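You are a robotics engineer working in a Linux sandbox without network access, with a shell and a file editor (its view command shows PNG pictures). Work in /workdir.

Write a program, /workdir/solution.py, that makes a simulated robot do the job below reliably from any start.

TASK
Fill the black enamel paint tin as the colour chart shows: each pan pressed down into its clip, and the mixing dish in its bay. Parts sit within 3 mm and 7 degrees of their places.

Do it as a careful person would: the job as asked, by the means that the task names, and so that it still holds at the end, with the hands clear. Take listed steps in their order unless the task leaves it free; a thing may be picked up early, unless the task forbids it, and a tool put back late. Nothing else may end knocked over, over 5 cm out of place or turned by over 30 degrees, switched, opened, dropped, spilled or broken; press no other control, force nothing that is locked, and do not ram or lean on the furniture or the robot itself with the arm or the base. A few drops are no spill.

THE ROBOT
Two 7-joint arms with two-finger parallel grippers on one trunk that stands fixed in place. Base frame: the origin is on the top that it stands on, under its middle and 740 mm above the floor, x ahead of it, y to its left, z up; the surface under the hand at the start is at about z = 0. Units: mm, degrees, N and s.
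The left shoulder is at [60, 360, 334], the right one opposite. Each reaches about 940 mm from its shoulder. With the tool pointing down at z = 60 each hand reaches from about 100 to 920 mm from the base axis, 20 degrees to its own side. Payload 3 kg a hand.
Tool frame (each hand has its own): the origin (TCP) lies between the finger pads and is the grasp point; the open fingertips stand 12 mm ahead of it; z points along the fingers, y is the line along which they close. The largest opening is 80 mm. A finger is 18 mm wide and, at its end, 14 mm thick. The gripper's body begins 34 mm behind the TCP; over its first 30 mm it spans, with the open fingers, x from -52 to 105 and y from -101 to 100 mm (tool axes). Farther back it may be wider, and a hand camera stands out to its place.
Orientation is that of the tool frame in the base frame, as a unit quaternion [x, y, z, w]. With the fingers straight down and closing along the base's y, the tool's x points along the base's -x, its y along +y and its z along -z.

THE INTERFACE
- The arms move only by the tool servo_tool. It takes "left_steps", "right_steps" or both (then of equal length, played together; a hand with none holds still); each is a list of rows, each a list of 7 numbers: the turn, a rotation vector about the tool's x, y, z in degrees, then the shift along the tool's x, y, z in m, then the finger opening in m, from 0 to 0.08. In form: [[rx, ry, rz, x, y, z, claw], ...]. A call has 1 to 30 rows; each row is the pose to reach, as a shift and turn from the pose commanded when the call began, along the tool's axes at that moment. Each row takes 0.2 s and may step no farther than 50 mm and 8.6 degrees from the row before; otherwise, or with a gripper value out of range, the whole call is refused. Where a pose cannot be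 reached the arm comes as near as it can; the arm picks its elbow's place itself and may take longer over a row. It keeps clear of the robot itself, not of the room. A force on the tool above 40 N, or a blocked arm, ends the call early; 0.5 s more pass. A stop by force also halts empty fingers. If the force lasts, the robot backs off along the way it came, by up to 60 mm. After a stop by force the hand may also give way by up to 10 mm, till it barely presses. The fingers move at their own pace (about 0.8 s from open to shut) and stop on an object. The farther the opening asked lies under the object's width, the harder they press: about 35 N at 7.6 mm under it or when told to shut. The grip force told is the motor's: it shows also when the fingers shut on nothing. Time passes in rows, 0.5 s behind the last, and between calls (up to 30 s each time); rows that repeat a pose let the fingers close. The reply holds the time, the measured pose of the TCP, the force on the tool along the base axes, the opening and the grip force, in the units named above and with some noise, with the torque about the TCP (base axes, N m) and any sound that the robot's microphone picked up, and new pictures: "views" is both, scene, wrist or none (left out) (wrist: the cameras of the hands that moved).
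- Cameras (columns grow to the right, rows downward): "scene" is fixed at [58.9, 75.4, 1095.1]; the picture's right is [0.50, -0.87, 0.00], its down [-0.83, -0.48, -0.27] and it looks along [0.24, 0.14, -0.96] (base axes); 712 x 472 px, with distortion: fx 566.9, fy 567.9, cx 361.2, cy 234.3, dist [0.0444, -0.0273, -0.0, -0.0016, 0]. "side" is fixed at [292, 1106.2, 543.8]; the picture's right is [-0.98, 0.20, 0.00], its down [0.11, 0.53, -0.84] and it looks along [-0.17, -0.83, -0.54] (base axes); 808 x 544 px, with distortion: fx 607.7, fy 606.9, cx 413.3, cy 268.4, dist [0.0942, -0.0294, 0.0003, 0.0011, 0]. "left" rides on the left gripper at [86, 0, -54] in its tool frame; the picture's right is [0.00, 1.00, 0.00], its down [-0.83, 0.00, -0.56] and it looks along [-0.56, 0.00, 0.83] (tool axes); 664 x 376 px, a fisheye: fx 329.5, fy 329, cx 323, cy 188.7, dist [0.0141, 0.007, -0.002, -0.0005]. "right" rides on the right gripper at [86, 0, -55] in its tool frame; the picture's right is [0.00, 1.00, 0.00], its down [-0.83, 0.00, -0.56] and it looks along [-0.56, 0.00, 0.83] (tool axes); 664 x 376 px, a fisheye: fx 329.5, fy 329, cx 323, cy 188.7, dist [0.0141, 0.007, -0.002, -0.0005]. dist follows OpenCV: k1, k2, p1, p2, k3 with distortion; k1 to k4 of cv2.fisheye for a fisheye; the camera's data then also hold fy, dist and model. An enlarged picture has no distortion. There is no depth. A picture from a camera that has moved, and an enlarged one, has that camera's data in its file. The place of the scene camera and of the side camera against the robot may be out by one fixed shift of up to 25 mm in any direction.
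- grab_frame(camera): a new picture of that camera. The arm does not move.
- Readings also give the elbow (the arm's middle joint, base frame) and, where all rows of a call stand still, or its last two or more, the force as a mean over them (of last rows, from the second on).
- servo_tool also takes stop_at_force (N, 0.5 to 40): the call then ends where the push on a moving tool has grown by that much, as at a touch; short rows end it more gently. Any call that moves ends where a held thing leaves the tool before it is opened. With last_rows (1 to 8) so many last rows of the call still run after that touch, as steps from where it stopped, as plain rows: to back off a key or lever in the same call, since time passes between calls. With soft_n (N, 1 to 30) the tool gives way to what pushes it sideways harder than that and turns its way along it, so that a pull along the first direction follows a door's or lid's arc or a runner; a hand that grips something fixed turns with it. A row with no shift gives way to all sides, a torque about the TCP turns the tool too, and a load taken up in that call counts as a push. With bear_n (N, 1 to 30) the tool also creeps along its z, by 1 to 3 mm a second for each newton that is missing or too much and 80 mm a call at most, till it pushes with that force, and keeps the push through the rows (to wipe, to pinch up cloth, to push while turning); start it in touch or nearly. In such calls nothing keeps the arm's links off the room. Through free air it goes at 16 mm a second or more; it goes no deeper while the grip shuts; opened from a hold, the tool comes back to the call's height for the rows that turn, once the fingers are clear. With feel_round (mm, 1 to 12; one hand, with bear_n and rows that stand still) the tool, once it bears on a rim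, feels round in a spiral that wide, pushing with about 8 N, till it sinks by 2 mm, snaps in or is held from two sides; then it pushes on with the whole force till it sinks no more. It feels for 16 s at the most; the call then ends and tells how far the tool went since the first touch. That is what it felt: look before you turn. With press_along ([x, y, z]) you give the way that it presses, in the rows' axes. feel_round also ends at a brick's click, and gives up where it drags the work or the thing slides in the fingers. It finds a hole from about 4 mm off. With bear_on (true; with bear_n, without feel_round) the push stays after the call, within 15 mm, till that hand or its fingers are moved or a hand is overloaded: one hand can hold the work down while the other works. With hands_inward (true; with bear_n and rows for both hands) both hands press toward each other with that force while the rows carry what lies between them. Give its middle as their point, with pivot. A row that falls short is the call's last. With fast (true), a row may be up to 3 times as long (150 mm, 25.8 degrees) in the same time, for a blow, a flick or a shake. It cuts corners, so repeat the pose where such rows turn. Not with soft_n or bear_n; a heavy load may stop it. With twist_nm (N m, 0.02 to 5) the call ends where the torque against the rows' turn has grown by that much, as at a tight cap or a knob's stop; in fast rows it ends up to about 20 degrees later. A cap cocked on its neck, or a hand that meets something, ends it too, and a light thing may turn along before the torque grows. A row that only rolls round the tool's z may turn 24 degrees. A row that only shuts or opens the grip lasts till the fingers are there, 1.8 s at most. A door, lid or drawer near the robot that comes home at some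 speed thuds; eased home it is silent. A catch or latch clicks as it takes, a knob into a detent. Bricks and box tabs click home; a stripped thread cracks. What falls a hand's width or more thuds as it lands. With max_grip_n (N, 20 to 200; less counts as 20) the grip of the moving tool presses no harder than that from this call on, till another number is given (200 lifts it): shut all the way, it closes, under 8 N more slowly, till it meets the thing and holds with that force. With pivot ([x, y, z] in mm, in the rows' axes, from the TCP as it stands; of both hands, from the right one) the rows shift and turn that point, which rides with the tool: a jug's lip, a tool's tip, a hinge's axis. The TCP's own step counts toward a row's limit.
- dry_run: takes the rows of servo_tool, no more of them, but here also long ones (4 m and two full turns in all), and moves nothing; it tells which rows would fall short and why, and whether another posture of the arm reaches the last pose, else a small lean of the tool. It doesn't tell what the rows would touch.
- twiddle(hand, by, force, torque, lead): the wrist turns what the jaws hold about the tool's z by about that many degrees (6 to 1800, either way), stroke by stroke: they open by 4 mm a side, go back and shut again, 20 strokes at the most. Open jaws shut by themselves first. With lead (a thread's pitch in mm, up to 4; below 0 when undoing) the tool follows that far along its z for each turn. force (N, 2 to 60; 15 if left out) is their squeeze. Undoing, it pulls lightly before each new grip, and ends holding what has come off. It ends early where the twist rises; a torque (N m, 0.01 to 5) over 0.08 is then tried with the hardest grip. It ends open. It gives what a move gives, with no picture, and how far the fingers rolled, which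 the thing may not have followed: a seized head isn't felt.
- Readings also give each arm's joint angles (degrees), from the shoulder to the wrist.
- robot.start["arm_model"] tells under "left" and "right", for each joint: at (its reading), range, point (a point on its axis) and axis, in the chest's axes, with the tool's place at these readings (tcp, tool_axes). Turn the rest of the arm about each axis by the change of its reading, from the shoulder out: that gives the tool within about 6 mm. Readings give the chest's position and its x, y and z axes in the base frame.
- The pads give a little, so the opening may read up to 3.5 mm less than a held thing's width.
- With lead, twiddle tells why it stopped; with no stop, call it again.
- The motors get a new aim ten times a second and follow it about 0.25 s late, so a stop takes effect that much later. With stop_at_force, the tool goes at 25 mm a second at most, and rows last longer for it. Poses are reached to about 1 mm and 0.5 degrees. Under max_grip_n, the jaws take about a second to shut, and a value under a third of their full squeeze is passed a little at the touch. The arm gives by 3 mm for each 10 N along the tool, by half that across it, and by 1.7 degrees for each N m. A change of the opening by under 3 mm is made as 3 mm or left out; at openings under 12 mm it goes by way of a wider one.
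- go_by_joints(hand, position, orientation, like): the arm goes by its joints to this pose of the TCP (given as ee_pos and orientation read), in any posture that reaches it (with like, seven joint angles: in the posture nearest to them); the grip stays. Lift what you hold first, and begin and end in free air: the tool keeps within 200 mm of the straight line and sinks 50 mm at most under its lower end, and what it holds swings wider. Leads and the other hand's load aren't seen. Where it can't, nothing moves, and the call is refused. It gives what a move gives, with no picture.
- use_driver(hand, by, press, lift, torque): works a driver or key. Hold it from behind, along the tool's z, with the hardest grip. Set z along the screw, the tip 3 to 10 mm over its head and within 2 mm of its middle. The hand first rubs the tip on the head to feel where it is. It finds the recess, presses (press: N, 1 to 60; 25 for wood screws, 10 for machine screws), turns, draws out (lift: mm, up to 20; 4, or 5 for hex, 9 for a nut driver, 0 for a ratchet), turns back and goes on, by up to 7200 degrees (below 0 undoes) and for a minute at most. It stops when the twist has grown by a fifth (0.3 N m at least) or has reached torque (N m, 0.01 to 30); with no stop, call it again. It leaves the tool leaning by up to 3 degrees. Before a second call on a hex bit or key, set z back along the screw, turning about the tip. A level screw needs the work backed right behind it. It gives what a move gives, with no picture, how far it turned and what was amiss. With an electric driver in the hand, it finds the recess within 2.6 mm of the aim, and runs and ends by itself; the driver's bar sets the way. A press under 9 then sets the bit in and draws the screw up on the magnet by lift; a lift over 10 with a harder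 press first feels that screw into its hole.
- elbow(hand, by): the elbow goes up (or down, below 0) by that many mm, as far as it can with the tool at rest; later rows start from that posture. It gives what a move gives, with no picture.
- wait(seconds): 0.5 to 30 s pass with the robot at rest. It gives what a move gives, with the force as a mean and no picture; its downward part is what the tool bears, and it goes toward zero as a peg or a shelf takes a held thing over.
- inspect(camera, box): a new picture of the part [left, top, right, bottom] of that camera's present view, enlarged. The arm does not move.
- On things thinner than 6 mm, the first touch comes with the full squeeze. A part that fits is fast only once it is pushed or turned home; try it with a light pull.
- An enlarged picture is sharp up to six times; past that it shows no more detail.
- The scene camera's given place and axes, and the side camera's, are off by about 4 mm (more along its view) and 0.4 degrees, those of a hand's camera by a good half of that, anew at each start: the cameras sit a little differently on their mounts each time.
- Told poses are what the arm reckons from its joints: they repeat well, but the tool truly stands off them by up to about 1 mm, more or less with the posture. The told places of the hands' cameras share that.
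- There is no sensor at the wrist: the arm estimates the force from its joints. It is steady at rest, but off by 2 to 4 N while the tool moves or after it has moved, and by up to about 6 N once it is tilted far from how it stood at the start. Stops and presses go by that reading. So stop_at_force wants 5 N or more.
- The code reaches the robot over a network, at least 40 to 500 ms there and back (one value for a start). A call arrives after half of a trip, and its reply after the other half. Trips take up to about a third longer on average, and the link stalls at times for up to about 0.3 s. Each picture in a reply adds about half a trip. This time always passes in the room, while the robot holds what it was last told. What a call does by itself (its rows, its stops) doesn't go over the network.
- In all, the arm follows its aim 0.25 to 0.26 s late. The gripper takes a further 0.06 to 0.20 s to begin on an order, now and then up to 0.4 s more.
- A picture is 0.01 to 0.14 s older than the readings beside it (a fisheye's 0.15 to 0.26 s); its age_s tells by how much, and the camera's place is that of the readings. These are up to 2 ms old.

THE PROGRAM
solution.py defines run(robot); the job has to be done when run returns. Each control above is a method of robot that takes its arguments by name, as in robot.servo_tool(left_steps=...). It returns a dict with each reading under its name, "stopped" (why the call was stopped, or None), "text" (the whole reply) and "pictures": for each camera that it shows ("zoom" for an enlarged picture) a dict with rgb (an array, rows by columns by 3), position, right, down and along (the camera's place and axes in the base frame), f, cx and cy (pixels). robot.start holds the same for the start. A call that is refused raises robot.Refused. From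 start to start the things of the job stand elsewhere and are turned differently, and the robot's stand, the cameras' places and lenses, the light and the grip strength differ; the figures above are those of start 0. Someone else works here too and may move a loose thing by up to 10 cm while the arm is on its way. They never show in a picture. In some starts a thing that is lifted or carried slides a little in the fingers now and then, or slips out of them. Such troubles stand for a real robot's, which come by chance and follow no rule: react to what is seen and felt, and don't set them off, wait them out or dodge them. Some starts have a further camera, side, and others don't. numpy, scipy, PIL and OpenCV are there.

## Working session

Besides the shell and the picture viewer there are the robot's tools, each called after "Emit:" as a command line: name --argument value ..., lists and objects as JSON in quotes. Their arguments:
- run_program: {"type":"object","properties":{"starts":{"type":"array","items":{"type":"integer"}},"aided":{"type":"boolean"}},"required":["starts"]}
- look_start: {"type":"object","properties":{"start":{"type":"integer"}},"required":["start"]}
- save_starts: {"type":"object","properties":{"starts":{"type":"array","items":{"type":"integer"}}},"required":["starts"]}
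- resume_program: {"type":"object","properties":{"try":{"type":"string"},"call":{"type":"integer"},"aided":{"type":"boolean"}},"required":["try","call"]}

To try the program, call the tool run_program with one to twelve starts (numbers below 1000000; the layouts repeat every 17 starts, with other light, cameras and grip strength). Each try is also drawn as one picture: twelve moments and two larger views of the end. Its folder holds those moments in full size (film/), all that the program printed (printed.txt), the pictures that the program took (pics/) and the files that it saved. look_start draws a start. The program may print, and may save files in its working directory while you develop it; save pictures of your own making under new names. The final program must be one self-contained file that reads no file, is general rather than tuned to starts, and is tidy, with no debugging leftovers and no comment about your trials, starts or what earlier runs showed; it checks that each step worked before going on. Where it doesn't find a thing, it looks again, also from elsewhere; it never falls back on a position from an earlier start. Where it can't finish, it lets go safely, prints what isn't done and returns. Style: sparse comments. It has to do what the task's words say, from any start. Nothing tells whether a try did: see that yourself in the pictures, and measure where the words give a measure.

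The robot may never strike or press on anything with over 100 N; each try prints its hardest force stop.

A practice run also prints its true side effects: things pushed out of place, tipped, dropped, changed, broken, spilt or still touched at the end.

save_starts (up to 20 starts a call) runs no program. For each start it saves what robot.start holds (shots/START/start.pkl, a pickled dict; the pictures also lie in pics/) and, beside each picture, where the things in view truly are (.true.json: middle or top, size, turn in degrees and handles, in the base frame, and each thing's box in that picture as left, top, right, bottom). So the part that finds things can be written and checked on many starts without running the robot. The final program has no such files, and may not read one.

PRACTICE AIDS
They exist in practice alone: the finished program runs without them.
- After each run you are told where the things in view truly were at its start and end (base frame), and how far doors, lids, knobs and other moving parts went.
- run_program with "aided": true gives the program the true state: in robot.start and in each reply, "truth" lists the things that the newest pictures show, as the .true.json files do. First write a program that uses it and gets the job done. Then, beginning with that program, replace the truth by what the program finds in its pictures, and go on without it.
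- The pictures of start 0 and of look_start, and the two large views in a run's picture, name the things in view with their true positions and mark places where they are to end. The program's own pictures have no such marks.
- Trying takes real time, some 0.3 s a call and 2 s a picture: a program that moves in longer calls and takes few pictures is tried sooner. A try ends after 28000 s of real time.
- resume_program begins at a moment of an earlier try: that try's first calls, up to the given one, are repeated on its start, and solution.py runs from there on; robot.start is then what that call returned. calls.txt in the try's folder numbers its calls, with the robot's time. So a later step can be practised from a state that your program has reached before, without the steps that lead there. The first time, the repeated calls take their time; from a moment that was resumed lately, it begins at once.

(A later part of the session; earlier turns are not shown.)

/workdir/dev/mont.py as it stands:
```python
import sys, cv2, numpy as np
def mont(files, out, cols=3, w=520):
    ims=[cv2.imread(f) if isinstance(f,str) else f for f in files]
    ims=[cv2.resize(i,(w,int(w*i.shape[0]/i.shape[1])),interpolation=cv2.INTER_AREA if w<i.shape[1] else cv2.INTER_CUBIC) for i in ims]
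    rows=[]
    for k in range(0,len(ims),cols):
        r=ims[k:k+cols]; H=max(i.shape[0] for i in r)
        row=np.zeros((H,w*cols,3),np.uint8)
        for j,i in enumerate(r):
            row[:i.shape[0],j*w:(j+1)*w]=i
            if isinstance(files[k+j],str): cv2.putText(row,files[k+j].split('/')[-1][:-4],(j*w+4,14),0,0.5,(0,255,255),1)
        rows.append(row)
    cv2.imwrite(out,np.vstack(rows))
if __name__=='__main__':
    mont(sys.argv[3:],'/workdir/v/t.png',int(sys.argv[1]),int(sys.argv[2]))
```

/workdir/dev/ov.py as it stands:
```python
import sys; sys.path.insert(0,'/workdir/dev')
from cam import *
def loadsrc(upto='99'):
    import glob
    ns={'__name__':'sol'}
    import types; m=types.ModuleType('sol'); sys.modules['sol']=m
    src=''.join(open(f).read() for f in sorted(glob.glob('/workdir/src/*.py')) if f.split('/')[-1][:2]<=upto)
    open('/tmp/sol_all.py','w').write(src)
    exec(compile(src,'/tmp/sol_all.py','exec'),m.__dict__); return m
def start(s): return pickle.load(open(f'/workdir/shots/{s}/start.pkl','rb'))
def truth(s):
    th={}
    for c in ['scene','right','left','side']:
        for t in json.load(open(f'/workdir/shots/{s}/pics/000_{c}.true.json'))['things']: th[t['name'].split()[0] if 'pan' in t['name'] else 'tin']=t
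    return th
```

```bash
cd /workdir && cat src/80_plan.py
```

```text
# ---------------------------------------------------------------- choosing grasps

DEPTH, SHALLOW = 5.2, 3.0
# A part held by its sides has to be let go this far above its place, as the fingers then meet the tin's rim.
DROP = 4.5
PAD = sheet(np.array([0, 0, 2.7]), (18, 19), 0.5, turn('x', 90)).reshape(-1, 3)
LENGTHWISE, ACROSS, ANY_WAY = (0, 180), (90, 270), (0, 90, 180, 270)
ASKEW = tuple(spin + skew for spin in LENGTHWISE for skew in (-15, 15, 45, 60, 75, 105, 120, 135))
EASY, LEANING = (0, 10), (0, 10, -10, 20, -20, 30, 40, 45, 50)


@dataclass(frozen=True)
class Grasp:
    """Spin 0 and 180 close along the part's length; the shift is toward the hand's back."""
    spin: float
    lean: float
    shift: float = 0.0
    depth: float = DEPTH
    margin: float = 4.0

    def tool(self, part, pose):
        yaw = yaw_of(pose.R) + self.spin
        R = pointing_down(yaw, self.lean)
        top = pose.centre + part.size[2] * UP + turn('z', yaw)[:, 0] * self.shift
        return Pose(top - self.depth * UP - tip(PAD @ R.T, self.depth), R)

    def opening(self, part):
        return part.span(self.spin) + self.margin

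    def cost(self):
        skew = wrap(self.spin, 90)
        return ((self.lean / 12) ** 2 + np.sqrt(3 * abs(self.shift)) + (6 + (skew / 15) ** 2 if skew else 0)
                + 2 * (self.depth < DEPTH) - (self.margin - 4) / 2)


@dataclass(frozen=True)
class Touch:
    """The shut fingertips on a part's top, or the lower finger alone of the rolled and wide open hand."""
    spin: float
    lean: float
    roll: float = 0.0
    shift: float = 0.0

    def tool(self, part, pose):
        yaw = yaw_of(pose.R) + self.spin
        R = pointing_down(yaw, self.lean, self.roll)
        top = pose.centre + part.size[2] * UP + turn('z', yaw)[:, 0] * self.shift
        return Pose(top - tip((PAD + [0, 55 * np.sign(self.roll), 0]) @ R.T, 0.3), R)

    def opening(self, part):
        return 80 if self.roll else 0

    def cost(self):
        return (self.lean / 12) ** 2 + 6 * bool(self.roll) + abs(self.shift) / 2


def tip(points, depth):
    """The middle of the lowest points, at the height of the very lowest."""
    low = points[:, 2].min()
    return np.r_[points[points[:, 2] <= low + depth, :2].mean(0), low]


def grasps(spins, leans, shifts=(0,), depth=DEPTH, margin=4.0):
    return [Grasp(*option, depth, margin) for option in product(spins, leans, shifts)]


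def by_the_edge(part):
    """Grasps as far off the middle as still holds, for a pan close to an arm's base."""
    return [Grasp(spin + skew, lean, part.span(spin + 90) / 2 - inset)
            for spin, skew, lean, inset in product(ANY_WAY, (0, -15, 15, -30, 30), (50, 55), (2, 4, 7))]


def rolling(part):
    """How far to lift a tumbled pan's x side to bring its paint up a quarter turn, and the grasps that allow it."""
    tilt, depth = (55, 9) if part.shape is TIPPED else (75, 6.5)
    leans = np.arange(tilt - 25, 51, 10)
    return tilt, grasps((0,), leans, (0, 3), depth, 8) + grasps((180,), leans - tilt, (0, -3), depth, 8)


def touches(spins, leans, rolls=(0,), shifts=(0,)):
    return [Touch(*option) for option in product(spins, leans, rolls, shifts)]


def arc(pose, heading, bend, count):
    """Poses 15 mm apart, from a pose on along a heading in its own frame."""
    poses = [pose]
    for _ in range(count):
        poses.append(poses[-1].moved(poses[-1].R @ turn('z', heading + bend / 2)[:, 0] * 15, bend))
    return poses


def hover(tool):
    return tool.moved(12 * UP - 30 * tool.R[:, 2])


@dataclass
class Reach:
    cost: float
    choice: object
    posture: np.ndarray


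def by_cost(reaches):
    return sorted(reaches, key=lambda reach: reach.cost)


class Planner:
    def __init__(self, bench):
        self.bench, self.room = bench, bench.room
        self.failures = []

    def failed(self, hand, tool):
        """How often the hand has failed at this place; failures in other attitudes count less."""
        return sum(1 if norm((tool.R - old.R).ravel()) < 0.4 else 0.4 for name, old in self.failures
                   if name == hand.name and norm(tool.centre - old.centre) < 10)

    def follow(self, hand, tools, q, opening, ignore):
        """Follows the poses from the given postures; gives the new ones and their two clearances."""
        near, ok = hand.arm.solve(np.array([t.centre for t in tools]), np.array([t.R for t in tools]), q, 25, 0.3)
        gap, spare = self.room.clearance(hand.arm, near, opening, ignore=ignore, other=PARK)
        return near, np.where(ok & (np.abs(near - q).max(1) < 35), gap, -1), spare

    def reaches(self, hand, tools, opening, ignore):
        """The postures from which the hand can come down to each pose, best first."""
        room, hovers = self.room, [hover(tool) for tool in tools]
        fit = np.flatnonzero(np.minimum(*(room.hand_gaps(poses, opening, ignore) for poses in (tools, hovers))) > 0)
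        if not len(fit):
            return []
        q, index = hand.arm.postures([tools[k].centre for k in fit], [tools[k].R for k in fit])
        index, gap, strain = fit[index], np.full(len(q), 30.0), hand.arm.strain(q)
        for poses in (tools, [tool.moved(12 * UP) for tool in tools], hovers):
            q, index, gap, strain = (values[gap > 0] for values in (q, index, gap, strain))
            if not len(q):
                return []
            q, here, spare = self.follow(hand, [poses[k] for k in index], q, opening, ignore)
            gap = np.minimum(gap, here)
        failed = [self.failed(hand, tools[k]) for k in index]
        cost = (np.maximum(strain, hand.arm.strain(q)) + 14 * np.exp(-gap / 2) + np.abs(q - hand.joints).max(1) / 60
                - spare.clip(max=0) / 2 + 15 * np.array(failed) ** 2)
        return by_cost(Reach(cost[k], index[k], q[k]) for k in np.flatnonzero(gap > 0)
                       if not room.was_refused(hand.arm, q[k]))

    def picks(self, hand, part, options, pose=None):
        """The same for grasps of a part, where it lies or in another pose."""
        found = []
        for opening in {grasp.opening(part) for grasp in options}:
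            alike = [grasp for grasp in options if grasp.opening(part) == opening]
            tools = [grasp.tool(part, pose or part.pose) for grasp in alike]
            found += [Reach(reach.cost + alike[reach.choice].cost(), alike[reach.choice], reach.posture)
                      for reach in self.reaches(hand, tools, opening, (part,))]
        return by_cost(found)

    def direct(self, hand, part, index, leans, shifts=(0,), pose=None):
        """Picks after which the same grasp can put the part in its place: by its ends, if there is room for that."""
        place, options = self.bench.place(index), grasps(LENGTHWISE, leans, shifts)
        tools = [grasp.tool(part, place) for grasp in grasps(LENGTHWISE, LEANING)]
        if self.room.hand_gaps(tools, part.span(0) + 5, ('tin',)).max() < 1.5:
            place, options = place.moved(DROP * UP), grasps(ACROSS, leans, shifts, SHALLOW)
        picks = self.picks(hand, part, options, pose)
        if not picks:
            return []
        tools = [grasp.tool(part, place) for grasp in options]
        ends = self.reaches(hand, tools, options[0].opening(part) + 1, ('tin',))
        costs = {(options[end.choice].lean, options[end.choice].shift): end.cost for end in ends[::-1]}
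        return by_cost(Reach(pick.cost + costs[key], pick.choice, pick.posture) for pick in picks
                       if (key := (pick.choice.lean, pick.choice.shift)) in costs)

    def free(self, part, centres):
        """How far each place on the bench is from everything but the part itself."""
        points = centres * [1, 1, 0] + 6 * UP
        others = [solid for key, solids in self.room.solids.items() if key is not part for solid in solids]
        return np.min([thing.distance(points) for thing in (*others, self.bench.clutter)], 0)

    def landings(self, part, near):
        """Open places amid the work to put a part down: the nearest first, the tight ones last."""
        spots = sheet(np.array([300, 150, 0.0]), (360, 800), 20).reshape(-1, 3)
        spots = spots[self.bench.is_inside(spots) & (self.free(part, spots) > part.size[1] / 2 + 10)]
        while len(spots):
            room = self.free(part, spots)
            spot = spots[np.argmin(norm(spots - near) - 2 * room.clip(max=70) + 999 * (room < part.size[1] / 2 + 22))]
            spots = spots[norm(spots - spot) > 70]
            yield spot

    def staged(self, hand, part, index, grasp, limit):
        """A pose to put the part down in with this grasp, from which it can go to its place, or else be rolled."""
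        goal = part.pose if index is None else self.bench.place(index)
        for spot in islice(self.landings(part, (part.pose.centre + goal.centre) / 2), 12):
            poses = [Pose(spot, turn('z', yaw)) for yaw in range(0, 360, 45)]
            reaches = self.reaches(hand, [grasp.tool(part, pose) for pose in poses], grasp.opening(part) + 1, (part,))
            good = list(dict.fromkeys(reach.choice for reach in reaches if reach.cost < limit))
            for choice, taker in product(good[:3], self.bench.hands.values()):
                picks = (self.picks(taker, part, rolling(part)[1], poses[choice]) if index is None
                         else self.direct(taker, part, index, LEANING, pose=poses[choice]))
                if picks and picks[0].cost < limit + 5:
                    return poses[choice]
        return None

    def roll(self, hand, part):
        """Picks of a tumbled pan, and poses to put it down in from which it tips onto its next face."""
        tilt, options = rolling(part)
        picks = [pick for pick in self.picks(hand, part, options) if pick.cost < 50]
        edge = part.size[0] / 2 * np.sin(np.radians(tilt)) * UP
        for spot in islice(self.landings(part, part.pose.centre), 10):
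            poses = [Pose(spot + edge, turn('z', yaw) @ turn('y', -tilt)) for yaw in range(0, 360, 30)]
            for grasp in dict.fromkeys(pick.choice for pick in picks):
                hold = part.pose.inverse() @ grasp.tool(part, part.pose)
                reaches = self.reaches(hand, [pose @ hold for pose in poses], grasp.opening(part), (part,))
                if reaches and reaches[0].cost < 25:
                    return [pick for pick in picks if pick.choice == grasp], poses
        return None

    def pulls(self, part):
        """Ways over the bench to where the part can be grasped, the shortest first."""
        edge = sheet(np.zeros(3), part.size[:2], part.size[0] / 4).reshape(-1, 3)
        least = min(self.free(part, part.pose(edge)).min() - 0.5, 3)
        for count in (1, 2, 3, 5, 7, 9):
            found = []
            for heading, bend in product(range(0, 360, 30), (0, -4, 4) if count > 3 else (0,)):
                way = arc(part.pose, heading, bend, count)
                swept = np.array([pose(edge) for pose in way])
                if self.free(part, swept).min() > least and self.bench.is_inside(way[-1].centre, 25):
                    costs = [picks[0].cost for hand in self.bench.hands.values()
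                             if (picks := self.picks(hand, part, grasps(ANY_WAY, LEANING), way[-1]))]
                    found.append(Reach(min(costs, default=np.inf), way, None))
            yield from (pull.choice for pull in by_cost(found)[:4] if pull.cost < 20)

    def any_picks(self, hand, part):
        """Every way to take a part up, also askew or off its middle."""
        leans, last_resort = (*LEANING, 55), []
        if part.shape is DISH:
            options = grasps(LENGTHWISE, leans) + grasps(ACROSS, leans, range(-36, 37, 12))
        else:
            options = grasps(ANY_WAY, leans, (0, -4, 4)) + grasps(ASKEW, (0, 20, 40, 50, 55), (0, 4))
            last_resort = by_the_edge(part)
        if part.stray:
            options += [replace(grasp, depth=depth, margin=8) for grasp in options for depth in (DEPTH, SHALLOW)]
        return self.picks(hand, part, options) or self.picks(hand, part, last_resort)

    def is_clear(self, part):
        """Whether a part lies clear of all else, and so flat."""
        return self.free(part, sheet(part.pose.centre, part.size[:2], 3, part.pose.R)).min() > 0

    def slide(self, hands, part, limit):
        """A hand, its ways to press on a pan's top, and the poses to draw the pan through."""
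        options = (touches(range(0, 360, 15), (0, 20, -20, 40))
                   + touches(range(0, 360, 10), (30, 40), (-12, 12), (0, 3.5)))
        presses = {hand: [pick for pick in self.picks(hand, part, options) if pick.cost < limit][:30] for hand in hands}
        for way, hand in ((way, hand) for way in self.pulls(part) for hand in hands) if any(presses.values()) else ():
            if found := [pick for pick in presses[hand] if self.can_draw(hand, part, pick, way)]:
                return hand, found, way
        return None

    def can_draw(self, hand, part, pick, way):
        stops, q = [pick.choice.tool(part, pose) for pose in way], pick.posture[None]
        for stop in stops + [hover(stops[-1])]:
            q, gap, _ = self.follow(hand, [stop], q, pick.choice.opening(part), (part,))
            if gap[0] <= 0:
                return False
        return True
```

```bash
cd /workdir && cat src/90_job.py
```

```text
# ---------------------------------------------------------------- the job

NAMES = [f'pan {k + 1} of the {row} row' for row in ('upper', 'lower') for k in range(8)] + ['the dish']
NUDGES = [(0, 0), (0, 0), (0.9, 0), (-0.9, 0), (0, 1.2), (0, -1.2), (1.8, 0), (-1.8, 0)]


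class Job:
    def __init__(self, robot):
        self.bench = Bench(robot)
        self.planner = Planner(self.bench)
        self.attempt = None
        self.tries, self.felt = Counter(), {}

    def approach(self, hand, reaches):
        self.bench.use(hand)
        for reach in reaches[:6]:
            if not self.bench.room.was_refused(hand.arm, reach.posture) and hand.travel(reach.posture):
                return reach.choice
        raise Trouble('there is no way to get there')

    def has_room(self, hand, tool, opening, ignore):
        gaps = self.bench.room.hand_gaps([tool, tool.moved(12 * UP)], opening, (ignore,))
        return gaps.min() > -0.3 and hand.reaches(tool)

    def come_down(self, hand, part, picks):
        """Goes over a part, measures it and gives the tool's pose for the grasp."""
        opening = picks[0].choice.opening(part)
        hand.grip(opening)
        self.attempt = (hand.name, picks[0].choice.tool(part, part.pose))
        grasp = self.approach(hand, [pick for pick in picks if pick.choice.opening(part) == opening])
        self.attempt = (hand.name, grasp.tool(part, part.pose))
        if not part.stray:
            self.bench.sight(hand, part)
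        for shift in (0, 1.5, -1.5):
            tool = replace(grasp, shift=grasp.shift + shift).tool(part, part.pose)
            if self.has_room(hand, tool, opening, part):
                hand.move(tool.moved(12 * UP), hold=1)
                return tool
        raise Trouble('there is no room for the fingers')

    def pick(self, hand, part, picks):
        tool, span = self.come_down(hand, part, picks), part.span(picks[0].choice.spin)
        hand.move(tool, 2, hold=1, stop_at_force=7)
        log('there', (hand.tool.centre - tool.centre).round(2))
        if norm(hand.tool.centre - tool.centre) > min(1.5 + self.planner.failed(hand, tool), 3):
            raise Trouble('the hand did not get to the part')
        hand.grip(max(span - 8, 0) if span < norm(part.size[:2]) else 10)
        if not hand.holds() or hand.width > span + 1.5 + 2 * part.stray:
            hand.grip(span + 4)
            raise Trouble('the fingers did not close on the part')
        hand.take(part, tool.inverse() @ part.pose, span)
        self.bench.take_out(part)
        self.lift(hand, tool)

    def lift(self, hand, tool):
        hand.back_off(tool.moved(14 * UP), 4)
        hand.move(hover(tool))
        if hand.part and not hand.holds():
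            raise Trouble('the part was lost')

    def carry(self, hand, poses, ignore=()):
        """Takes the held part over one of the poses and tells which."""
        tools = [pose @ hand.held.inverse() for pose in poses]
        choice = self.approach(hand, self.planner.reaches(hand, tools, hand.span + 5, ignore))
        self.attempt = (hand.name, tools[choice])
        if not hand.holds():
            raise Trouble('the part was lost')
        return choice

    def release(self, hand):
        """Eases off any push, lets go and lifts the fingers clear."""
        rest = Pose(hand.aim.centre * [1, 1, 0] + hand.tool.centre[2] * UP, hand.aim.R)
        if rest.centre[2] > hand.aim.centre[2] + 1:
            hand.back_off(rest, 3)
        hand.grip(hand.span + 5)
        part, hand.part, pose = hand.part, None, hand.tool @ hand.held
        part.pose = Pose(pose.centre, turn('z', yaw_of(pose.R)))
        self.bench.loose.append(part)
        self.bench.refresh()
        hand.back_off(rest.moved(12 * UP), 4)
        return rest

    def insert(self, hand, index):
        bench, part = self.bench, hand.part
        across = hand.span == part.size[0]
        poses = [bench.place(index).moved(DROP * across * UP, spin) for spin in LENGTHWISE]
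        spin = LENGTHWISE[self.carry(hand, poses, ('tin',))]
        for count, nudge in enumerate(NUDGES):
            if index != BAY and hand.sight_held() < 0.5 and count:
                break
            bench.sight_tin(hand, index)
            seat = bench.place(index)
            tool = seat.moved(seat.R[:, :2] @ nudge, spin) @ hand.held.inverse()
            if not self.has_room(hand, tool.moved(DROP * across * UP), hand.span, 'tin'):
                raise Trouble('the place is out of reach')
            height = self.lower(hand, tool, (8,) if across or index == BAY else (8, 16, 26))
            if height < (DROP + 0.7 if across else 4.2 if index == BAY else 3.3):
                rest, part.stray = self.release(hand), True
                self.press(hand, part, index, 0 if across else 16)
                bench.fill(index, part)
                return self.lift(hand, rest)
            self.lift(hand, tool.moved(3 * UP))
        raise Trouble('the part does not go in')

    def lower(self, hand, tool, forces):
        """Takes the held part down into its place, pushes it home and tells how far above it stays."""
        hand.move(tool.moved(17 * UP), hold=2)
        for force in forces:
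            hand.glide(tool.moved(-0.45 * force * UP), 1.2 if force < 10 else 0.8, stop_at_force=force)
            height = hand.tool.centre[2] - tool.centre[2]
            log('seat', force, (hand.tool.centre - tool.centre).round(2))
            if not hand.holds():
                raise Trouble('the part was lost')
            if height > 8.5:
                raise Trouble('something lies in the place')
            if not 0.8 < height < 4.6:
                break
        return height

    def press(self, hand, part, index, opening):
        """Presses a part home with the fingertips and feels its height; one that stands on its clip isn't forced."""
        height = self.felt[index] = np.inf
        hand.grip(opening)
        if hand.holds():
            hand.grip(45)
            raise Trouble('the part stands up between the fingers')
        touch = Pose(self.bench.place(index)(part.size[2] * UP) - tip(PAD @ hand.aim.R.T, 0.6), hand.aim.R)
        hand.move(touch.moved(9 * UP), 4)
        for force in (12,) if index == BAY else (15, 24, 30):
            hand.glide(touch.moved(-0.5 * force * UP), 0.8, stop_at_force=force)
            before, height = height, min(height, hand.tool.centre[2] - touch.centre[2])
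            log('press', force, (hand.tool.centre - touch.centre).round(2))
            if not 0.45 < height < 5 or before - 0.25 < height < 1.3:
                break
        self.felt[index] = height
        hand.back_off(touch.moved(9 * UP), 4)
        if not -2.5 < height < 1.3:
            raise Trouble('the part is not down in its place')

    def set_down(self, hand, poses, becomes=None):
        part, askew = hand.part, hand.span == norm(hand.part.size[:2])
        tool = poses[self.carry(hand, poses)] @ hand.held.inverse()
        if not hand.reaches(tool):
            raise Trouble('the spot is out of reach')
        hand.move(tool.moved(26 * UP))
        hand.glide(tool.moved(-5 * UP), 1.5, stop_at_force=6)
        if hand.tool.centre[2] - tool.centre[2] > TRAY + 4.5:
            raise Trouble('something is in the way')
        rest = self.release(hand)
        part.shape = becomes or part.shape
        part.pose.centre[2] = TRAY * (rest.centre[2] - tool.centre[2] > TRAY - 1.5)
        self.lift(hand, rest)
        if askew or part.stray or part.shape is DISH:
            self.bench.look_about(part.pose.centre)

    def slide(self, hand, part, picks, way):
        """Draws a pan out of a tight spot under a fingertip."""
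        tool = self.come_down(hand, part, picks)
        if not hand.glide(tool.moved(-7 * UP), 1, stop_at_force=5):
            raise Trouble('the pan was not under the fingers')
        hand.move(Pose(tool.centre * [1, 1, 0] + (hand.tool.centre[2] - 2) * UP, tool.R), 1)
        pressing = way[0].inverse() @ hand.aim
        for pose in way[1:]:
            hand.move(pose @ pressing, 2)
        part.pose = way[-1] @ way[0].inverse() @ part.pose
        self.bench.refresh()
        self.lift(hand, hand.aim)
        self.bench.look_about((way[0].centre + way[-1].centre) / 2)
        if any(norm(other.pose.centre - way[0].centre) < 6 for other in self.bench.loose):
            raise Trouble('the pan did not follow')

    def press_home(self, hands, index, part):
        """Finishes a part that already lies in its place."""
        if index is None or index in self.felt or not self.bench.is_at(part, index, 3):
            return False
        opening, place = 16 * (index == BAY), self.bench.place(index)
        tools = [touch.tool(part, place) for touch in touches(LENGTHWISE if index == BAY else ANY_WAY, LEANING)]
        for hand in hands:
            if reaches := self.planner.reaches(hand, tools, opening, ('tin', part)):
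                log('== press', index, hand.name)
                self.tries[index] += 1
                hand.grip(opening)
                tool = tools[self.approach(hand, reaches)]
                hand.move(tool.moved(14 * UP))
                self.press(hand, part, index, opening)
                self.bench.fill(index, part)
                self.lift(hand, tool)
                return True
        return False

    def fit_directly(self, hands, parts, limit, leans, shifts=(0,)):
        for hand, (index, part) in product(hands, parts.items()):
            picks = self.planner.direct(hand, part, index, leans, shifts)
            if picks and picks[0].cost < limit:
                log('== direct', index, hand.name, picks[0].choice, round(picks[0].cost), part.pose.centre.round(1))
                self.tries[index] += 1
                self.felt.pop(index, None)
                self.pick(hand, part, picks)
                self.insert(hand, index)
                return True
        return False

    def bring_out(self, hands, index, part, limit):
        """Moves a part to where it is easier to take."""
        found = [(picks, hand) for hand in hands if (picks := self.planner.any_picks(hand, part))]
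        for picks, hand in sorted(found, key=lambda pair: pair[0][0].cost):
            grasp = picks[0].choice
            if picks[0].cost < limit and (pose := self.planner.staged(hand, part, index, grasp, min(limit, 60))):
                log('== stage', index, hand.name, grasp, round(picks[0].cost), part.pose.centre.round(1), pose.centre)
                self.tries[index] += 1
                self.pick(hand, part, [pick for pick in picks if pick.choice.lean == grasp.lean])
                self.set_down(hand, [pose, pose.moved(spin=180)])
                return True
        easiest = min((picks[0].cost for picks, _ in found), default=np.inf)
        if index == BAY or part.stray or easiest < (20 if self.tries[index] < 2 else 70):
            return False
        if plan := self.planner.slide(hands, part, limit + 5):
            hand, picks, way = plan
            log('== slide', index, hand.name, picks[0].choice, round(picks[0].cost), part.pose.centre.round(1), way[-1].centre.round())
            self.tries[index] += 1
            self.slide(hand, part, picks, way)
        return bool(plan)

    def rescue(self, hands, index, part):
        """Puts a stray down in the open, rolling it over if it is tumbled."""
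        self.tries[index] += 1
        jammed = self.felt.get(index, 0) > 1 and self.bench.is_at(part, index, 5) and self.bench.missed(part.pose) < 3
        part = self.bench.examine(part.pose.centre, 0.9, part if jammed else None)
        if not part:
            return True
        self.bench.misses.append(part.pose.centre)
        for hand in hands if part.shape in (FLIPPED, TIPPED) and self.planner.is_clear(part) else ():
            if plan := self.planner.roll(hand, part):
                log('== roll', hand.name, plan[0][0].choice, part.size, part.pose.centre.round(1), plan[1][0].centre.round())
                self.pick(hand, part, plan[0])
                self.set_down(hand, plan[1], TIPPED if part.shape is FLIPPED else PAN)
                return True
        return any(self.bring_out(hands, BAY if part.shape is DISH else None, part, limit) for limit in (30, 60, 130))

    def advance(self, hands, parts):
        """Does the easiest thing that brings one of the parts on; tells whether there was any."""
        return (self.fit_directly(hands, parts, 20, EASY) or self.fit_directly(hands, parts, 26, LEANING)
                or any(self.fit_directly(hands, parts, limit + 12, LEANING, (0, -3, 3))
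                       or any(self.bring_out(hands, *item, limit) for item in parts.items())
                       for limit in (25, 45, 80, 130)))

    def recover(self):
        """Lifts the hand, looks at where it was and puts down what it still holds."""
        bench, hand = self.bench, self.bench.hand
        spot, lost = hand.tool.centre, hand.part and not hand.holds()
        if lost:
            hand.part = None
        if spot[2] < 48:
            hand.back_off(hand.tool.moved(14 * UP), 4)
            hand.glide(hover(hand.aim.moved(-6 * UP)))
        if lost:
            source = hand.taken[1].centre
            bench.search(np.linspace(spot, source, int(norm(spot - source) / 120) + 2))
        elif bench.room.clutter:
            bench.look_about(spot)
        if hand.part:
            landings = list(islice(self.planner.landings(hand.part, bench.aside(spot, 100)), 5))
            self.set_down(hand, [Pose(landing, turn('z', yaw)) for landing in landings for yaw in range(0, 360, 45)])
            if bench.is_short():
                bench.examine(spot, 0.8)

    def step(self):
        """Does the next thing: strays first, the dish last. Tells whether there was any."""
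        bench = self.bench
        if not bench.room.clutter:
            return False
        hands = sorted(bench.hands.values(), key=lambda hand: hand is not bench.hand)
        todo = [(index, part) for index, part in [*bench.wanted().items(), *product([None], bench.nameless())]
                if self.tries[index] < (24 if index is None else 10)]
        if any(self.press_home(hands, *item) or self.rescue(hands, *item) for item in todo if item[1].stray):
            return True
        parts = {index: part for index, part in todo if not part.stray and not bench.is_covered(index)}
        dish = {BAY: parts.pop(BAY)} if BAY in parts else {}
        return self.advance(hands, parts) or self.advance(hands, dish)

    def rethink(self, attempt):
        """Looks again for whatever is missing or could not be reached."""
        bench = self.bench
        if not bench.room.clutter:
            return bench.survey(40 * attempt)
        for part in bench.wanted().values():
            bench.look_about(part.pose.centre)
        bench.search(bench.tin([[-60, 30, 0], [60, 30, 0], [0, 120, 0]]), max(0.95 - 0.08 * attempt, 0.8))
        bench.room.refused.clear()
        self.planner.failures.clear()

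    def work(self):
        """Goes on till the tin is seen to be right or nothing more helps; gives the places still in doubt."""
        bench, idle, checks, troubles, troubled = self.bench, Counter(), 0, 0, False
        while troubles < 30:
            try:
                if troubled:
                    self.recover()
                    troubled = False
                if self.step():
                    continue
                if (done := len(bench.filled)) < len(PLACES) and idle[done] < 4:
                    idle[done] += 1
                    self.rethink(idle[done] - 1)
                    continue
                faults, checks = bench.check(), checks + 1
                if not faults or checks > 2:
                    return faults
                bench.filled -= faults
                self.felt.clear()
                bench.look_about(bench.tin.centre)
            except Exception as trouble:
                log('TROUBLE', trouble, '' if isinstance(trouble, Trouble) else 'CRASH ' + traceback.format_exc())
                print(f'A step failed ({trouble}); looking again.')
                self.planner.failures += [self.attempt] * bool(self.attempt)
                self.attempt, troubled, troubles = None, True, troubles + 1
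        return bench.filled

    def let_go(self):
        """Lowers whatever a hand still holds till it touches, and takes both hands away."""
        for hand in self.bench.hands.values():
            with suppress(Trouble, hand.robot.Refused):
                if hand.part and hand.holds():
                    for _ in range(12):
                        if hand.glide(hand.aim.moved(-50 * UP), 2, stop_at_force=6):
                            break
                    self.lift(hand, self.release(hand))
        for hand in self.bench.hands.values():
            with suppress(Trouble, hand.robot.Refused):
                hand.park()


def run(robot):
    job = Job(robot)
    doubtful = job.work()
    job.let_go()
    missing = [name for index, name in enumerate(NAMES) if index not in job.bench.filled]
    if missing:
        print('Not in the tin:', ', '.join(missing))
    if doubtful:
        print('Put in, but not seen as the chart shows:', ', '.join(NAMES[index] for index in sorted(doubtful)))
    if not missing and not doubtful:
        print('The tin is filled as the chart shows.')
```

```bash
cd /workdir && cat src/60_hand.py; cat dev/main_res.py; cat dev/build.sh dev/final.sh
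```

```text
# ---------------------------------------------------------------- driving a hand

LENS = np.array([86.0, 0.0, -54.0])
PARK = np.array([0, -35, 0, 105, 0, 110, -45.0])


class Trouble(Exception):
    """A step did not work; the job looks again and goes on."""


class Hand:
    def __init__(self, robot, room, name):
        self.robot, self.room, self.name, self.arm = robot, room, name, room.arms[name]
        self.note(robot.start)
        self.aim, self.asked = self.tool, 80.0
        self.part = self.held = self.span = self.taken = None
        self.camera = robot.start['pictures'].get(name) or robot.grab_frame(camera=name)['pictures'][name]
        view = View(self.camera)
        self.mount = self.tool.inverse() @ Pose(view.origin, view.axes)
        self.lens_shift = np.zeros(3)

    def note(self, reply):
        self.tool = Pose(np.array(reply[self.name + '_ee_pos'], float),
                         Rotation.from_quat(reply[self.name + '_orientation']).as_matrix())
        self.width = reply[self.name + '_gripper_width']
        self.joints = self.room.joints[self.name] = np.array(reply[self.name + '_joint angles'], float)
        log('   ', round(reply['time'], 1), self.name[0], self.tool.centre.round(2), 'w', self.width, 'q', *np.int32(self.joints), 'F', reply[self.name + '_ft_force'], reply['stopped'] or '', reply.get('sound') or '')
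        return reply['stopped']

    def rows(self, goal, step):
        change = self.aim.inverse() @ goal
        twist = Rotation.from_matrix(change.R).as_rotvec(degrees=True)
        count = int(np.clip(np.ceil(max(norm(change.centre) / step, norm(twist) / 5)), 1, 27))
        return [np.r_[twist * k / count, change.centre * k / count / 1000, self.asked / 1000].tolist()
                for k in range(1, count + 1)]

    def reaches(self, goal):
        """Whether the hand can go to just above a pose, and down to it."""
        rows = self.rows(goal.moved(12 * UP), 10) + self.rows(goal, 10)[-1:]
        text = self.robot.dry_run(**{self.name + '_steps': rows})['text']
        if 'fall short' in text: log('dry', text[-200:])
        return 'fall short' not in text

    def glide(self, goal, step=10.0, hold=0, **options):
        """A straight move; gives the reason where it was stopped."""
        rows = self.rows(goal, step)
        reply = self.robot.servo_tool(**{self.name + '_steps': rows + rows[-1:] * hold}, **options)
        if stopped := self.note(reply):
            way = goal.centre - self.aim.centre
            goal = goal.moved(way * ((self.tool.centre - goal.centre) @ way) / max(way @ way, 1e-6))
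        if 'out of reach' in reply['text']: log('SHORT', (self.tool.centre - goal.centre).round(1))
        self.aim = self.tool if 'out of reach' in reply['text'] or 'now the measured' in (stopped or '') else goal
        return stopped

    def move(self, goal, step=10.0, **options):
        if stopped := self.glide(goal, step, **options):
            raise Trouble(f'the {self.name} hand was stopped: {stopped}')

    def back_off(self, goal, step=10.0):
        if self.glide(goal, step):
            self.move(goal, step / 2)

    def grip(self, opening):
        if abs(opening - self.asked) > 0.1 or abs(opening - self.width) > 1.5:
            self.asked = opening
            self.glide(self.aim)

    def holds(self):
        return self.width > self.asked + 3

    def load(self):
        """Points on the underside of the held part."""
        if self.part is not None:
            points = self.held(sheet(np.zeros(3), self.part.size[:2], self.part.size[0] / 2).reshape(-1, 3))
            return np.c_[points, np.full(len(points), 2.0)]

    def travel(self, goal):
        """Goes to a posture by a clear way; tells whether it got there."""
        path = self.room.route(self.arm, self.joints, np.array(goal, float), self.width, self.load())
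        if path is None: log('no route', self.name, self.joints.round(), np.round(goal))
        for stop in path or ():
            hops = int(np.abs((stop - self.joints) * [1, 1, 1, 1, 0.7, 0.7, 0.3]).max() / 55) + 1
            if not all(self.hop(q) for q in np.linspace(self.joints, stop, hops + 1)[1:]):
                self.room.refused.append((self.name, goal))
                return False
        return path is not None

    def hop(self, q, splits=2):
        goal = Pose(*(values[0] for values in self.arm.tool(q)))
        try:
            reply = self.robot.go_by_joints(hand=self.name, position=goal.centre.tolist(), like=q.tolist(),
                                            orientation=Rotation.from_matrix(goal.R).as_quat().tolist())
        except self.robot.Refused as refusal:
            log('refused', self.name, q.round(), 'from', self.joints.round(), splits)
            return splits > 0 and self.hop((self.joints + q) / 2, splits - 1) and self.hop(q, splits - 1)
        stopped = self.note(reply)
        self.aim = self.tool if stopped else goal
        if stopped:
            raise Trouble(f'the {self.name} arm was stopped: {stopped}')
        return True

    def park(self):
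        return np.abs(self.joints - PARK).max() < 8 or self.travel(PARK)

    def box_round(self, points):
        """The part of the camera's view that shows the points."""
        whole, lens = View(self.camera), self.tool @ self.mount
        whole.origin, whole.axes = lens.centre + self.tool.R @ self.lens_shift, lens.R
        at = whole.pixels(points).reshape(-1, 2)
        low = np.clip(at.min(0), 0, whole.size - 40)
        return [int(side) for side in np.r_[low, np.clip(at.max(0), low + 40, whole.size)]]

    def picture(self, box=None):
        """A picture of the hand's camera, enlarged to the box if there is one."""
        if box is None:
            picture = self.robot.grab_frame(camera=self.name)['pictures'][self.name]
        else:
            picture = self.robot.inspect(camera=self.name, box=box)['pictures']['zoom']
        view = View(picture, self.tool.R @ self.lens_shift)
        view.tool = self.tool
        finger = np.array([[x, y + self.width / 2, z] for x in (-5, 0, 5) for z in range(8, -36, -4)
                           for y in np.array([5, 8, 12]) + np.clip(-0.7 * (z + 5), 0, 12)], float)
        finger = self.tool(np.concatenate([finger, finger * [1, -1, 1]]))
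        view.hide(np.concatenate([np.c_[finger, np.full(len(finger), 6)], self.room.robot_balls()]))
        keep(self, view, picture)
        return view

    def close_up(self, centre, size, R):
        return self.picture(self.box_round(sheet(centre, size, min(size) / 8, R)))

    def take(self, part, held, span):
        """Notes a part as held, and how it looks between the fingers."""
        self.part, self.held, self.span = part, held, span
        pose = self.tool @ held
        box = self.box_round(sheet(pose(6 * UP), part.size[:2] + 25, 5, pose.R))
        self.taken = (self.tool, pose, box, self.picture(box))

    def sight_held(self):
        """Notes how far a pan has slid down since it was taken, and tells how like its old self it looks."""
        tool, pose, box, before = self.taken
        now = copy(before)
        now.rgb = self.picture(box).rgb
        quarter = max(range(4), key=lambda k: pose.moved(spin=90 * k).R[:, 0] @ tool.R[:, 0])
        facing, between = pose.moved(spin=90 * quarter), (PAN_SIZE[quarter % 2], self.span - 1.5, PAN_SIZE[2])
        sags = np.r_[0, np.arange(-3, 6, 0.25)]
        old = skin(before, facing, between)
        likeness = np.array([skin(now, facing.moved(-sag * UP), between) @ old for sag in sags])
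        best = likeness.argmax() if likeness.max() > likeness[0] + 0.08 else 0
        log('held', sags[likeness.argmax()], likeness.max().round(2), likeness[0].round(2), 'SLID' * int(abs(sags[best]) > 0.6))
        self.held = tool.inverse() @ pose.moved(-sags[best] * UP)
        return likeness[best]

    def calibrate(self, views):
        """Finds where the camera truly sits from the finger pads in its pictures, and corrects them."""
        own = []
        for view in views:
            if view.fisheye is not None:
                own.append(copy(view))
                own[-1].origin, own[-1].axes = view.tool.local(view.origin), view.tool.R.T @ view.axes
                own[-1].hidden = 0 * view.hidden
        pose = Pose(np.zeros(3), np.eye(3))
        for spread, finest in ((6, 1), (2, 0.1)):
            pose, _ = pads(self.width).fit(own, pose, spread * np.eye(3), [], finest=finest)
        self.lens_shift -= pose.centre
        log('lens', self.name, self.lens_shift.round(2))
        for view in views:
            view.origin = view.origin - view.tool.R @ pose.centre

    def face(self, spot, distances=(380, 440, 500), slants=(0, 12, 24, 36), yaws=range(0, 360, 30)):
        """Brings the camera to where it shows a spot; tells whether it got there."""
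        options = list(product(distances, slants, yaws))
        distance, slant, _ = np.array(options, float).T
        axes = np.array([pointing_down(yaw, 24 - tilt) for _, tilt, yaw in options])
        sight = np.array([turn('z', yaw) @ turn('y', -tilt) @ -UP for _, tilt, yaw in options]) * distance[:, None]
        q, index = self.arm.postures(spot - sight - axes @ LENS, axes)
        cost = self.arm.strain(q) + (slant / 3 + distance / 30)[index] + np.abs(q - self.joints).max(1) / 30
        tries = 0
        for k in np.argsort(cost):
            line = spot - sight[index[k]] * np.linspace(0.07, 0.92, 20)[None, :, None]
            if (not self.room.was_refused(self.arm, q[k]) and not self.room.shadowed(self.arm, q[[k]], line)[0]
                    and (np.ravel(self.room.clearance(self.arm, q[[k]], self.width, self.load())) > [10, -15]).all()):
                if self.travel(q[k]):
                    return True
                if (tries := tries + 1) == 4:
                    break
        return False




def run(robot):
    job = Job(robot); B = job.bench; B.survey(0)
    rng = np.random.default_rng(int(abs(B.tin.centre[0]) * 1000) + 7)
    easy = [i for i, p in B.wanted().items() if i != BAY and any((k := job.planner.direct(h, p, i, EASY)) and k[0].cost < 20 for h in B.hands.values())]
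    chosen = [int(i) for i in rng.permutation(easy)[:5]] + [BAY]
    log('CHOSEN', chosen); print('chosen', [NAMES[i] for i in chosen])
    for i in range(17):
        if i not in chosen: job.tries[i] = 10
    dropped = set(); plain = job.insert
    def insert(hand, index):
        if index not in dropped:
            dropped.add(index)
            at = B.tin([rng.uniform(-125, 125), rng.choice([-55, -25, 0, 25, 55, 120]), 0])
            if len(dropped) % 3 == 0 and index != BAY: at = next(job.planner.landings(hand.part, hand.tool.centre))
            job.carry(hand, [Pose(at + (rng.uniform(50, 95) if index != BAY else 14) * UP, turn('z', y + rng.uniform(0, 90))) for y in (0, 90, 180, 270)])
            hand.grip(45); hand.grip(20)
            log('DROP', index, at.round(), hand.tool.centre.round())
            raise Trouble('the part was lost')
        plain(hand, index)
    job.insert = insert
    job.rethink = lambda attempt: B.lacking() and B.search(B.tin([[-60, 30, 0], [60, 30, 0], [0, 120, 0]]), max(0.95 - 0.08 * attempt, 0.8))
    try:
        print('doubt', job.work(), 'missing', [NAMES[i] for i in chosen if i not in B.filled])
    finally:
        job.let_go()
#!/bin/bash
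# dev build: build.sh [extra main file]
cd /workdir; cat src/*.py dev/hooks.py "$@" > solution.py; python3 -m py_compile solution.py && echo built
#!/bin/bash
# final build: the sources without their log lines
cd /workdir; cat src/*.py | grep -v -E '^\s*(if .*: )?(log|keep)\(' | python3 -c "import sys; sys.stdout.write(sys.stdin.read().rstrip()+'\n')" > ${1:-solution.py}; python3 -m py_compile ${1:-solution.py} && echo built final
```

```bash
cd /workdir && ls dev; cat dev/hooks.py; cat dev/kv.py; grep -l "find_blocks" dev/*.py; du -sh runs | tail -1; df -h . | tail -1; nproc
```

```text
base.py
build.sh
cam.py
carry.py
crop.py
crop2.py
drops.py
dry_main.py
ed.py
ev.sh
exs.py
fake.py
feas.py
final.py
final.sh
final2.py
hooks.py
ins.py
ins2.py
ins3.py
ins4.py
kin.py
ks.py
kv.py
main_jam.py
main_res.py
mont.py
ov.py
plot.py
refu.py
sect.py
spikes.py
survey_main.py
t_block.py
t_chart.py
t_clutter.py
t_dish.py
t_ex.py
t_foot.py
t_foot2.py
t_full.py
t_held.py
t_held2.py
t_keep.py
t_map.py
t_near.py
t_plan.py
t_ref.py
t_ref2.py
t_rims.py
t_route.py
t_study.py
t_study2.py
import pickle, time, traceback
np.set_printoptions(suppress=True, linewidth=200)
_count = [0]
def log(*a):
    with open('log.txt', 'a') as f: print(*a, file=f)
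def keep(hand, view, picture):
    _count[0] += 1
    pic = dict(picture); ok, pic['rgb'] = cv2.imencode('.png', np.ascontiguousarray(pic['rgb'][..., ::-1]))
    held = hand.held and (hand.held.centre, hand.held.R)
    pickle.dump(dict(pic=pic, hand=hand.name, place=hand.tool.centre, axes=hand.tool.R, width=hand.width, joints=dict(hand.room.joints),
                     origin=view.origin, vaxes=view.axes, hidden=np.packbits(view.hidden), held=held), open(f'k{_count[0]:03d}.pkl', 'wb'))
    log('picture', _count[0], hand.name, 'zoom' if view.fisheye is None else 'whole')
import sys; sys.path.insert(0,'/workdir/dev')
from ov import *
from mont import mont
import glob
def kload(S,f):
    d=pickle.load(open(f,'rb')); p=d['pic']; p['rgb']=cv2.imdecode(p['rgb'],1)[...,::-1].copy()
    v=S.View(p); v.hidden=np.unpackbits(d['hidden'])[:v.hidden.size].reshape(v.hidden.shape); v.d=d; v.f=f
    v.origin,v.axes=d['origin'],d['vaxes']
    return v
def kall(S,run): return [kload(S,f) for f in sorted(glob.glob(f'/workdir/runs/{run}/k*.pkl'))]
def show(v):
    im=v.rgb.copy(); c,_=cv2.findContours(v.hidden,cv2.RETR_LIST,cv2.CHAIN_APPROX_NONE); cv2.drawContours(im,c,-1,(255,0,255),1)
    cv2.putText(im,v.f.split('/')[-1][:-4]+v.d['hand'][0],(4,24),0,.8,(255,255,0),2)
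    return im[...,::-1]
if __name__=='__main__':
    S=loadsrc('30'); run=sys.argv[1]; cols=int(sys.argv[2]); w=int(sys.argv[3])
    ks=eval(sys.argv[4])
    mont([show(kload(S,f'/workdir/runs/{run}/k{k:03d}.pkl')) for k in ks],'/workdir/v/t.png',cols,w)
import copy
def tool(v):
    v=copy.copy(v); A=v.d['axes']; v.origin=A.T@(v.d['origin']-v.d['place']); v.axes=A.T@v.d['vaxes']; v.hidden=v.hidden*0; return v
def calib(S,vs,verbose=False):
    for h in ('left','right'):
        ws=[tool(v) for v in vs if v.d['hand']==h and v.fisheye is not None]; sh=S.pads(ws[0].d['width']); I=S.Pose(np.zeros(3),np.eye(3))
        def f(ws):
            p,_=sh.fit(ws,I,6*np.eye(3),[],finest=1); return sh.fit(ws,p,2*np.eye(3),[],finest=.1)
        p,m=f(ws[:8])
        if verbose: print(h,(-p.centre).round(2),m.mean().round(2),np.std([f([w])[0].centre for w in ws],0).round(2))
        for v in vs:
            if v.d['hand']==h: v.origin=v.d['origin']-v.d['axes']@p.centre
dev/t_ex.py
17G	runs
/dev/vda        252G   19G   63G  24% /
2
```

```bash
cd /workdir && grep -l "^examine" runs/*/log* runs/*/printed.txt runs/*/*.txt 2>/dev/null | sort -u | awk -F/ '{print $2"/"$3}' | tr '\n' ' '; ls runs/031_start*/ | head -20; grep -n "left the tool" runs/034_start345679/calls.txt | cut -c1-250; head -5 runs/034_start345679/calls.txt | cut -c1-200
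```

```text
024_start0/log.txt 024_start1/log.txt 024_start10/log.txt 024_start13/log.txt 024_start2/log.txt 024_start3/log.txt 024_start4/log.txt 024_start5/log.txt 024_start6/log.txt 024_start7/log.txt 026_start0/log.txt 026_start11/log.txt 026_start12/log.txt 026_start13/log.txt 026_start14/log.txt 026_start2/log.txt 026_start4/log.txt 026_start5/log.txt 026_start8/log.txt 026_start9/log.txt 027_start0/log.txt 027_start10/log.txt 027_start11/log.txt 027_start15/log.txt 027_start16/log.txt 027_start2/log.txt 027_start3/log.txt 027_start5/log.txt 027_start6/log.txt 027_start7/log.txt 027_start8/log.txt 027_start9/log.txt 028_start108/log.txt 028_start111/log.txt 028_start114/log.txt 030_start133/log.txt 030_start139/log.txt 030_start148/log.txt 031_start133/log.txt 031_start136/log.txt 031_start138/log.txt 031_start139/log.txt 031_start141/log.txt 031_start148/log.txt 032_start164/log.txt runs/031_start133/:
calls.txt
film
film.png
k001.pkl
k002.pkl
k003.pkl
k004.pkl
k005.pkl
k006.pkl
k007.pkl
k008.pkl
k009.pkl
k010.pkl
k011.pkl
k012.pkl
k013.pkl
k014.pkl
k015.pkl
k016.pkl
1 1.5 s servo_tool
2 2.3 s servo_tool
3 4.1 s go_by_joints
4 5.8 s go_by_joints
5 5.9 s grab_frame
```

```bash
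cd /workdir && cat dev/t_ex.py; cat dev/exs.py; cat dev/ov.py | head -30; cat dev/ed.py; awk '$2>150 && $2<235' runs/034_start345679/calls.txt | awk '{printf "%s:%s:%s ", $1,$2,substr($4,1,2)}'
```

```text
import sys,time; sys.path.insert(0,'/workdir/dev')
from exs import *
from multiprocessing import Pool
cv2.setNumThreads(1)
S=loadsrc('70'); S.log=lambda *a:None
class B(S.Bench):
    def __init__(s,e):
        s.tin=e['tin']; s.filled=set(e['filled']); s.loose=[]; s.chart=None; s.misses=[]
        class R: solids={}
        s.room=R(); s.refresh()
    def is_inside(s,*a): return True
def job(e):
    vs=vs_of(S,e); b=B(e)
    if len(vs)<2: return []
    spot=np.mean([v.slide(v.origin+v.axes[:,2],10) for v in vs],0)
    f=S.find_blocks(vs,[S.FLIPPED,S.TIPPED],spot,280,b.may_lie)
    return sorted([(sc-0.1*b.in_line(sh,p),sh.size[0],p.centre) for sc,sh,p in f],key=lambda c:-c[0])
if __name__=='__main__':
    E=[e for r in RUNS for e in exs(S,r) if any(c[0]>0.82 and c[1]<30 and abs(e['tin'].local(c[2])[0])<135 and -65<e['tin'].local(c[2])[1]<190 for c in e['c'])]
    print(len(E))
    with Pool(2) as P: R=P.map(job,E,1)
    items=[]
    for e,r in zip(E,R):
        for sc,w,c in r:
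            u=e['tin'].local(c)
            if sc>0.75 and abs(u[0])<135 and -65<u[1]<190 and not any(i[0]['run']==e['run'] and np.abs(i[3]-c).max()<4 and i[2]==w for i in items): items.append((e,sc,w,c,u))
    items.sort(key=lambda i:-i[1]); ims=[]
    for n,(e,sc,w,c,u) in enumerate(items):
        vs=vs_of(S,e); top=c+[0,0,12 if w==19 else 19]
        v=min(vs,key=lambda v:(-v.sees(S.sheet(top,(40,40),5)).mean(),np.linalg.norm(v.origin-top)))
        im=cv2.resize(v.sample(S.sheet(top,(59.5,59.5),0.5,e['tin'].R))[::-1,:,::-1].copy(),(100,100))
        cv2.circle(im,(50,50),2,(0,0,255),-1); cv2.putText(im,f"{sc:.2f} {'T' if w==12 else 'F'}{c[2]:.0f}",(2,12),0,.42,(0,0,255),1); ims.append(im)
    while len(ims)%15: ims.append(ims[0]*0)
    cv2.imwrite('/workdir/v/t.png',np.vstack([np.hstack(ims[i:i+15]) for i in range(0,len(ims),15)]))
import sys; sys.path.insert(0,'/workdir/dev')
from kv import *
import re
np.set_printoptions(suppress=True,linewidth=200)
def vec(t): return np.array(t.replace(',',' ').split(),float)
def exs(S,run):
    out=[]; ks=[]; tin=None; filled=[]; cur=None
    for n,l in enumerate(open(f'/workdir/runs/{run}/log.txt')):
        if l.startswith('TIN ') or l.startswith('tin '):
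            tin=S.Pose(vec(l.split('[')[1].split(']')[0]),S.turn('z',float(l.split(']')[1].split()[0])))
        elif l.startswith('picture') and 'zoom' in l: ks.append(int(l.split()[1]))
        elif l.startswith('== direct'): cur=int(l.split()[2])
        elif l.startswith('press') and cur not in filled: filled.append(cur)
        elif l.startswith('examine'):
            k=int(l.split()[1]); l=l.replace('np.float64','')
            c=[(float(a),float(b),vec(d)) for a,b,d in re.findall(r'\(\(([\d.]+)\), \(([\d.]+)\), array\(\[([^\]]*)\]',l)]
            out.append(dict(run=run,line=n+1,ks=ks[len(ks)-k:],tin=tin,filled=filled[:],c=c))
    return out
def vs_of(S,e):
    vs=[kload(S,f"/workdir/runs/{e['run']}/k{k:03d}.pkl") for k in e['ks']]
    for v in vs: v.level=max(np.percentile(v.rgb[::4,::4],85),60.)
    return vs
RUNS=[f'024_start{s}' for s in (0,1,2,3,4,5,6,7,10,13)]
if __name__=='__main__':
    S=loadsrc('40'); items=[]
    for r in RUNS:
        for e in exs(S,r):
            for sc,w,c in e['c']:
                u=e['tin'].local(c)
                if sc>0.82 and w<30 and abs(u[0])<135 and -65<u[1]<190 and not any(i[0]['run']==r and np.abs(i[3]-c).max()<4 and i[2]==w for i in items): items.append((e,sc,w,c,u))
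    print(len(items)); ims=[]
    for n,(e,sc,w,c,u) in enumerate(items):
        vs=vs_of(S,e); top=c+[0,0,12 if w==19 else 19]
        v=min(vs,key=lambda v:(-v.sees(S.sheet(top,(40,40),5)).mean(),np.linalg.norm(v.origin-top)))
        im=v.sample(S.sheet(top,(59.5,59.5),0.5,e['tin'].R))[::-1,:,::-1].copy()[:120,:120]
        im=cv2.resize(im,(120,120))
        cv2.circle(im,(60,60),2,(0,0,255),-1); cv2.putText(im,f"{n} {sc:.2f} {'T' if w==12 else 'F'}{c[2]:.0f}",(2,12),0,.42,(0,0,255),1); ims.append(im)
    while len(ims)%15: ims.append(ims[0]*0)
    cv2.imwrite('/workdir/v/t.png',np.vstack([np.hstack(ims[i:i+15]) for i in range(0,len(ims),15)]))
    pickle.dump([(e['run'],e['line'],sc,w,c,u) for e,sc,w,c,u in items],open('/tmp/items.pkl','wb'))
import sys; sys.path.insert(0,'/workdir/dev')
from cam import *
def loadsrc(upto='99'):
    import glob
    ns={'__name__':'sol'}
    import types; m=types.ModuleType('sol'); sys.modules['sol']=m
    src=''.join(open(f).read() for f in sorted(glob.glob('/workdir/src/*.py')) if f.split('/')[-1][:2]<=upto)
    open('/tmp/sol_all.py','w').write(src)
    exec(compile(src,'/tmp/sol_all.py','exec'),m.__dict__); return m
def start(s): return pickle.load(open(f'/workdir/shots/{s}/start.pkl','rb'))
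def truth(s):
    th={}
    for c in ['scene','right','left','side']:
        for t in json.load(open(f'/workdir/shots/{s}/pics/000_{c}.true.json'))['things']: th[t['name'].split()[0] if 'pan' in t['name'] else 'tin']=t
    return th
import re
def sub(f,a,b):
    p='/workdir/src/'+f; s=open(p).read(); assert s.count(a)>=1,(f,a[:60]); open(p,'w').write(s.replace(a,b))
def fn(f,name,new):
    """replace a method/function (by name) with new text"""
    p='/workdir/src/'+f; s=open(p).read(); m=re.search(r'^( *)def '+name+r'\(',s,re.M); assert m,(f,name)
    e=re.search(r'\n\n+(?= {0,%d}\S)|\n*\Z'%len(m[1]),s[m.start():]); end=m.start()+e.start()
    open(p,'w').write(s[:m.start()]+new.strip('\n')+s[end:] if new.strip() else s[:m.start()].rstrip('\n')+s[end:])
113:154.0:se 114:155.2:se 115:156.2:se 116:157.3:se 117:159.0:se 118:161.3:go 119:162.3:go 120:162.4:in 121:162.6:dr 122:164.1:se 123:166.1:se 124:167.1:se 125:167.1:in 126:168.6:se 127:169.7:se 128:171.8:go 129:173.1:go 130:173.2:in 131:173.3:in 132:173.5:dr 133:175.0:se 134:178.7:se 135:181.6:se 136:183.0:se 137:184.2:se 138:185.3:se 139:186.3:se 140:190.4:se 141:191.6:se 142:192.6:se 143:193.7:se 144:195.3:se 145:197.3:go 146:199.1:go 147:201.0:go 148:201.1:in 149:201.3:dr 150:202.8:se 151:205.0:se 152:206.0:se 153:206.0:in 154:207.4:se 155:208.6:se 156:210.5:go 157:211.8:go 158:214.3:go 159:214.3:gr 160:214.4:in 161:217.3:go 162:217.4:gr 163:217.5:in 164:221.0:go 165:221.1:gr 166:221.2:in 167:224.6:go 168:228.0:go 169:228.0:gr 170:228.1:in 171:231.7:go 172:231.7:gr 173:231.8:in 
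```

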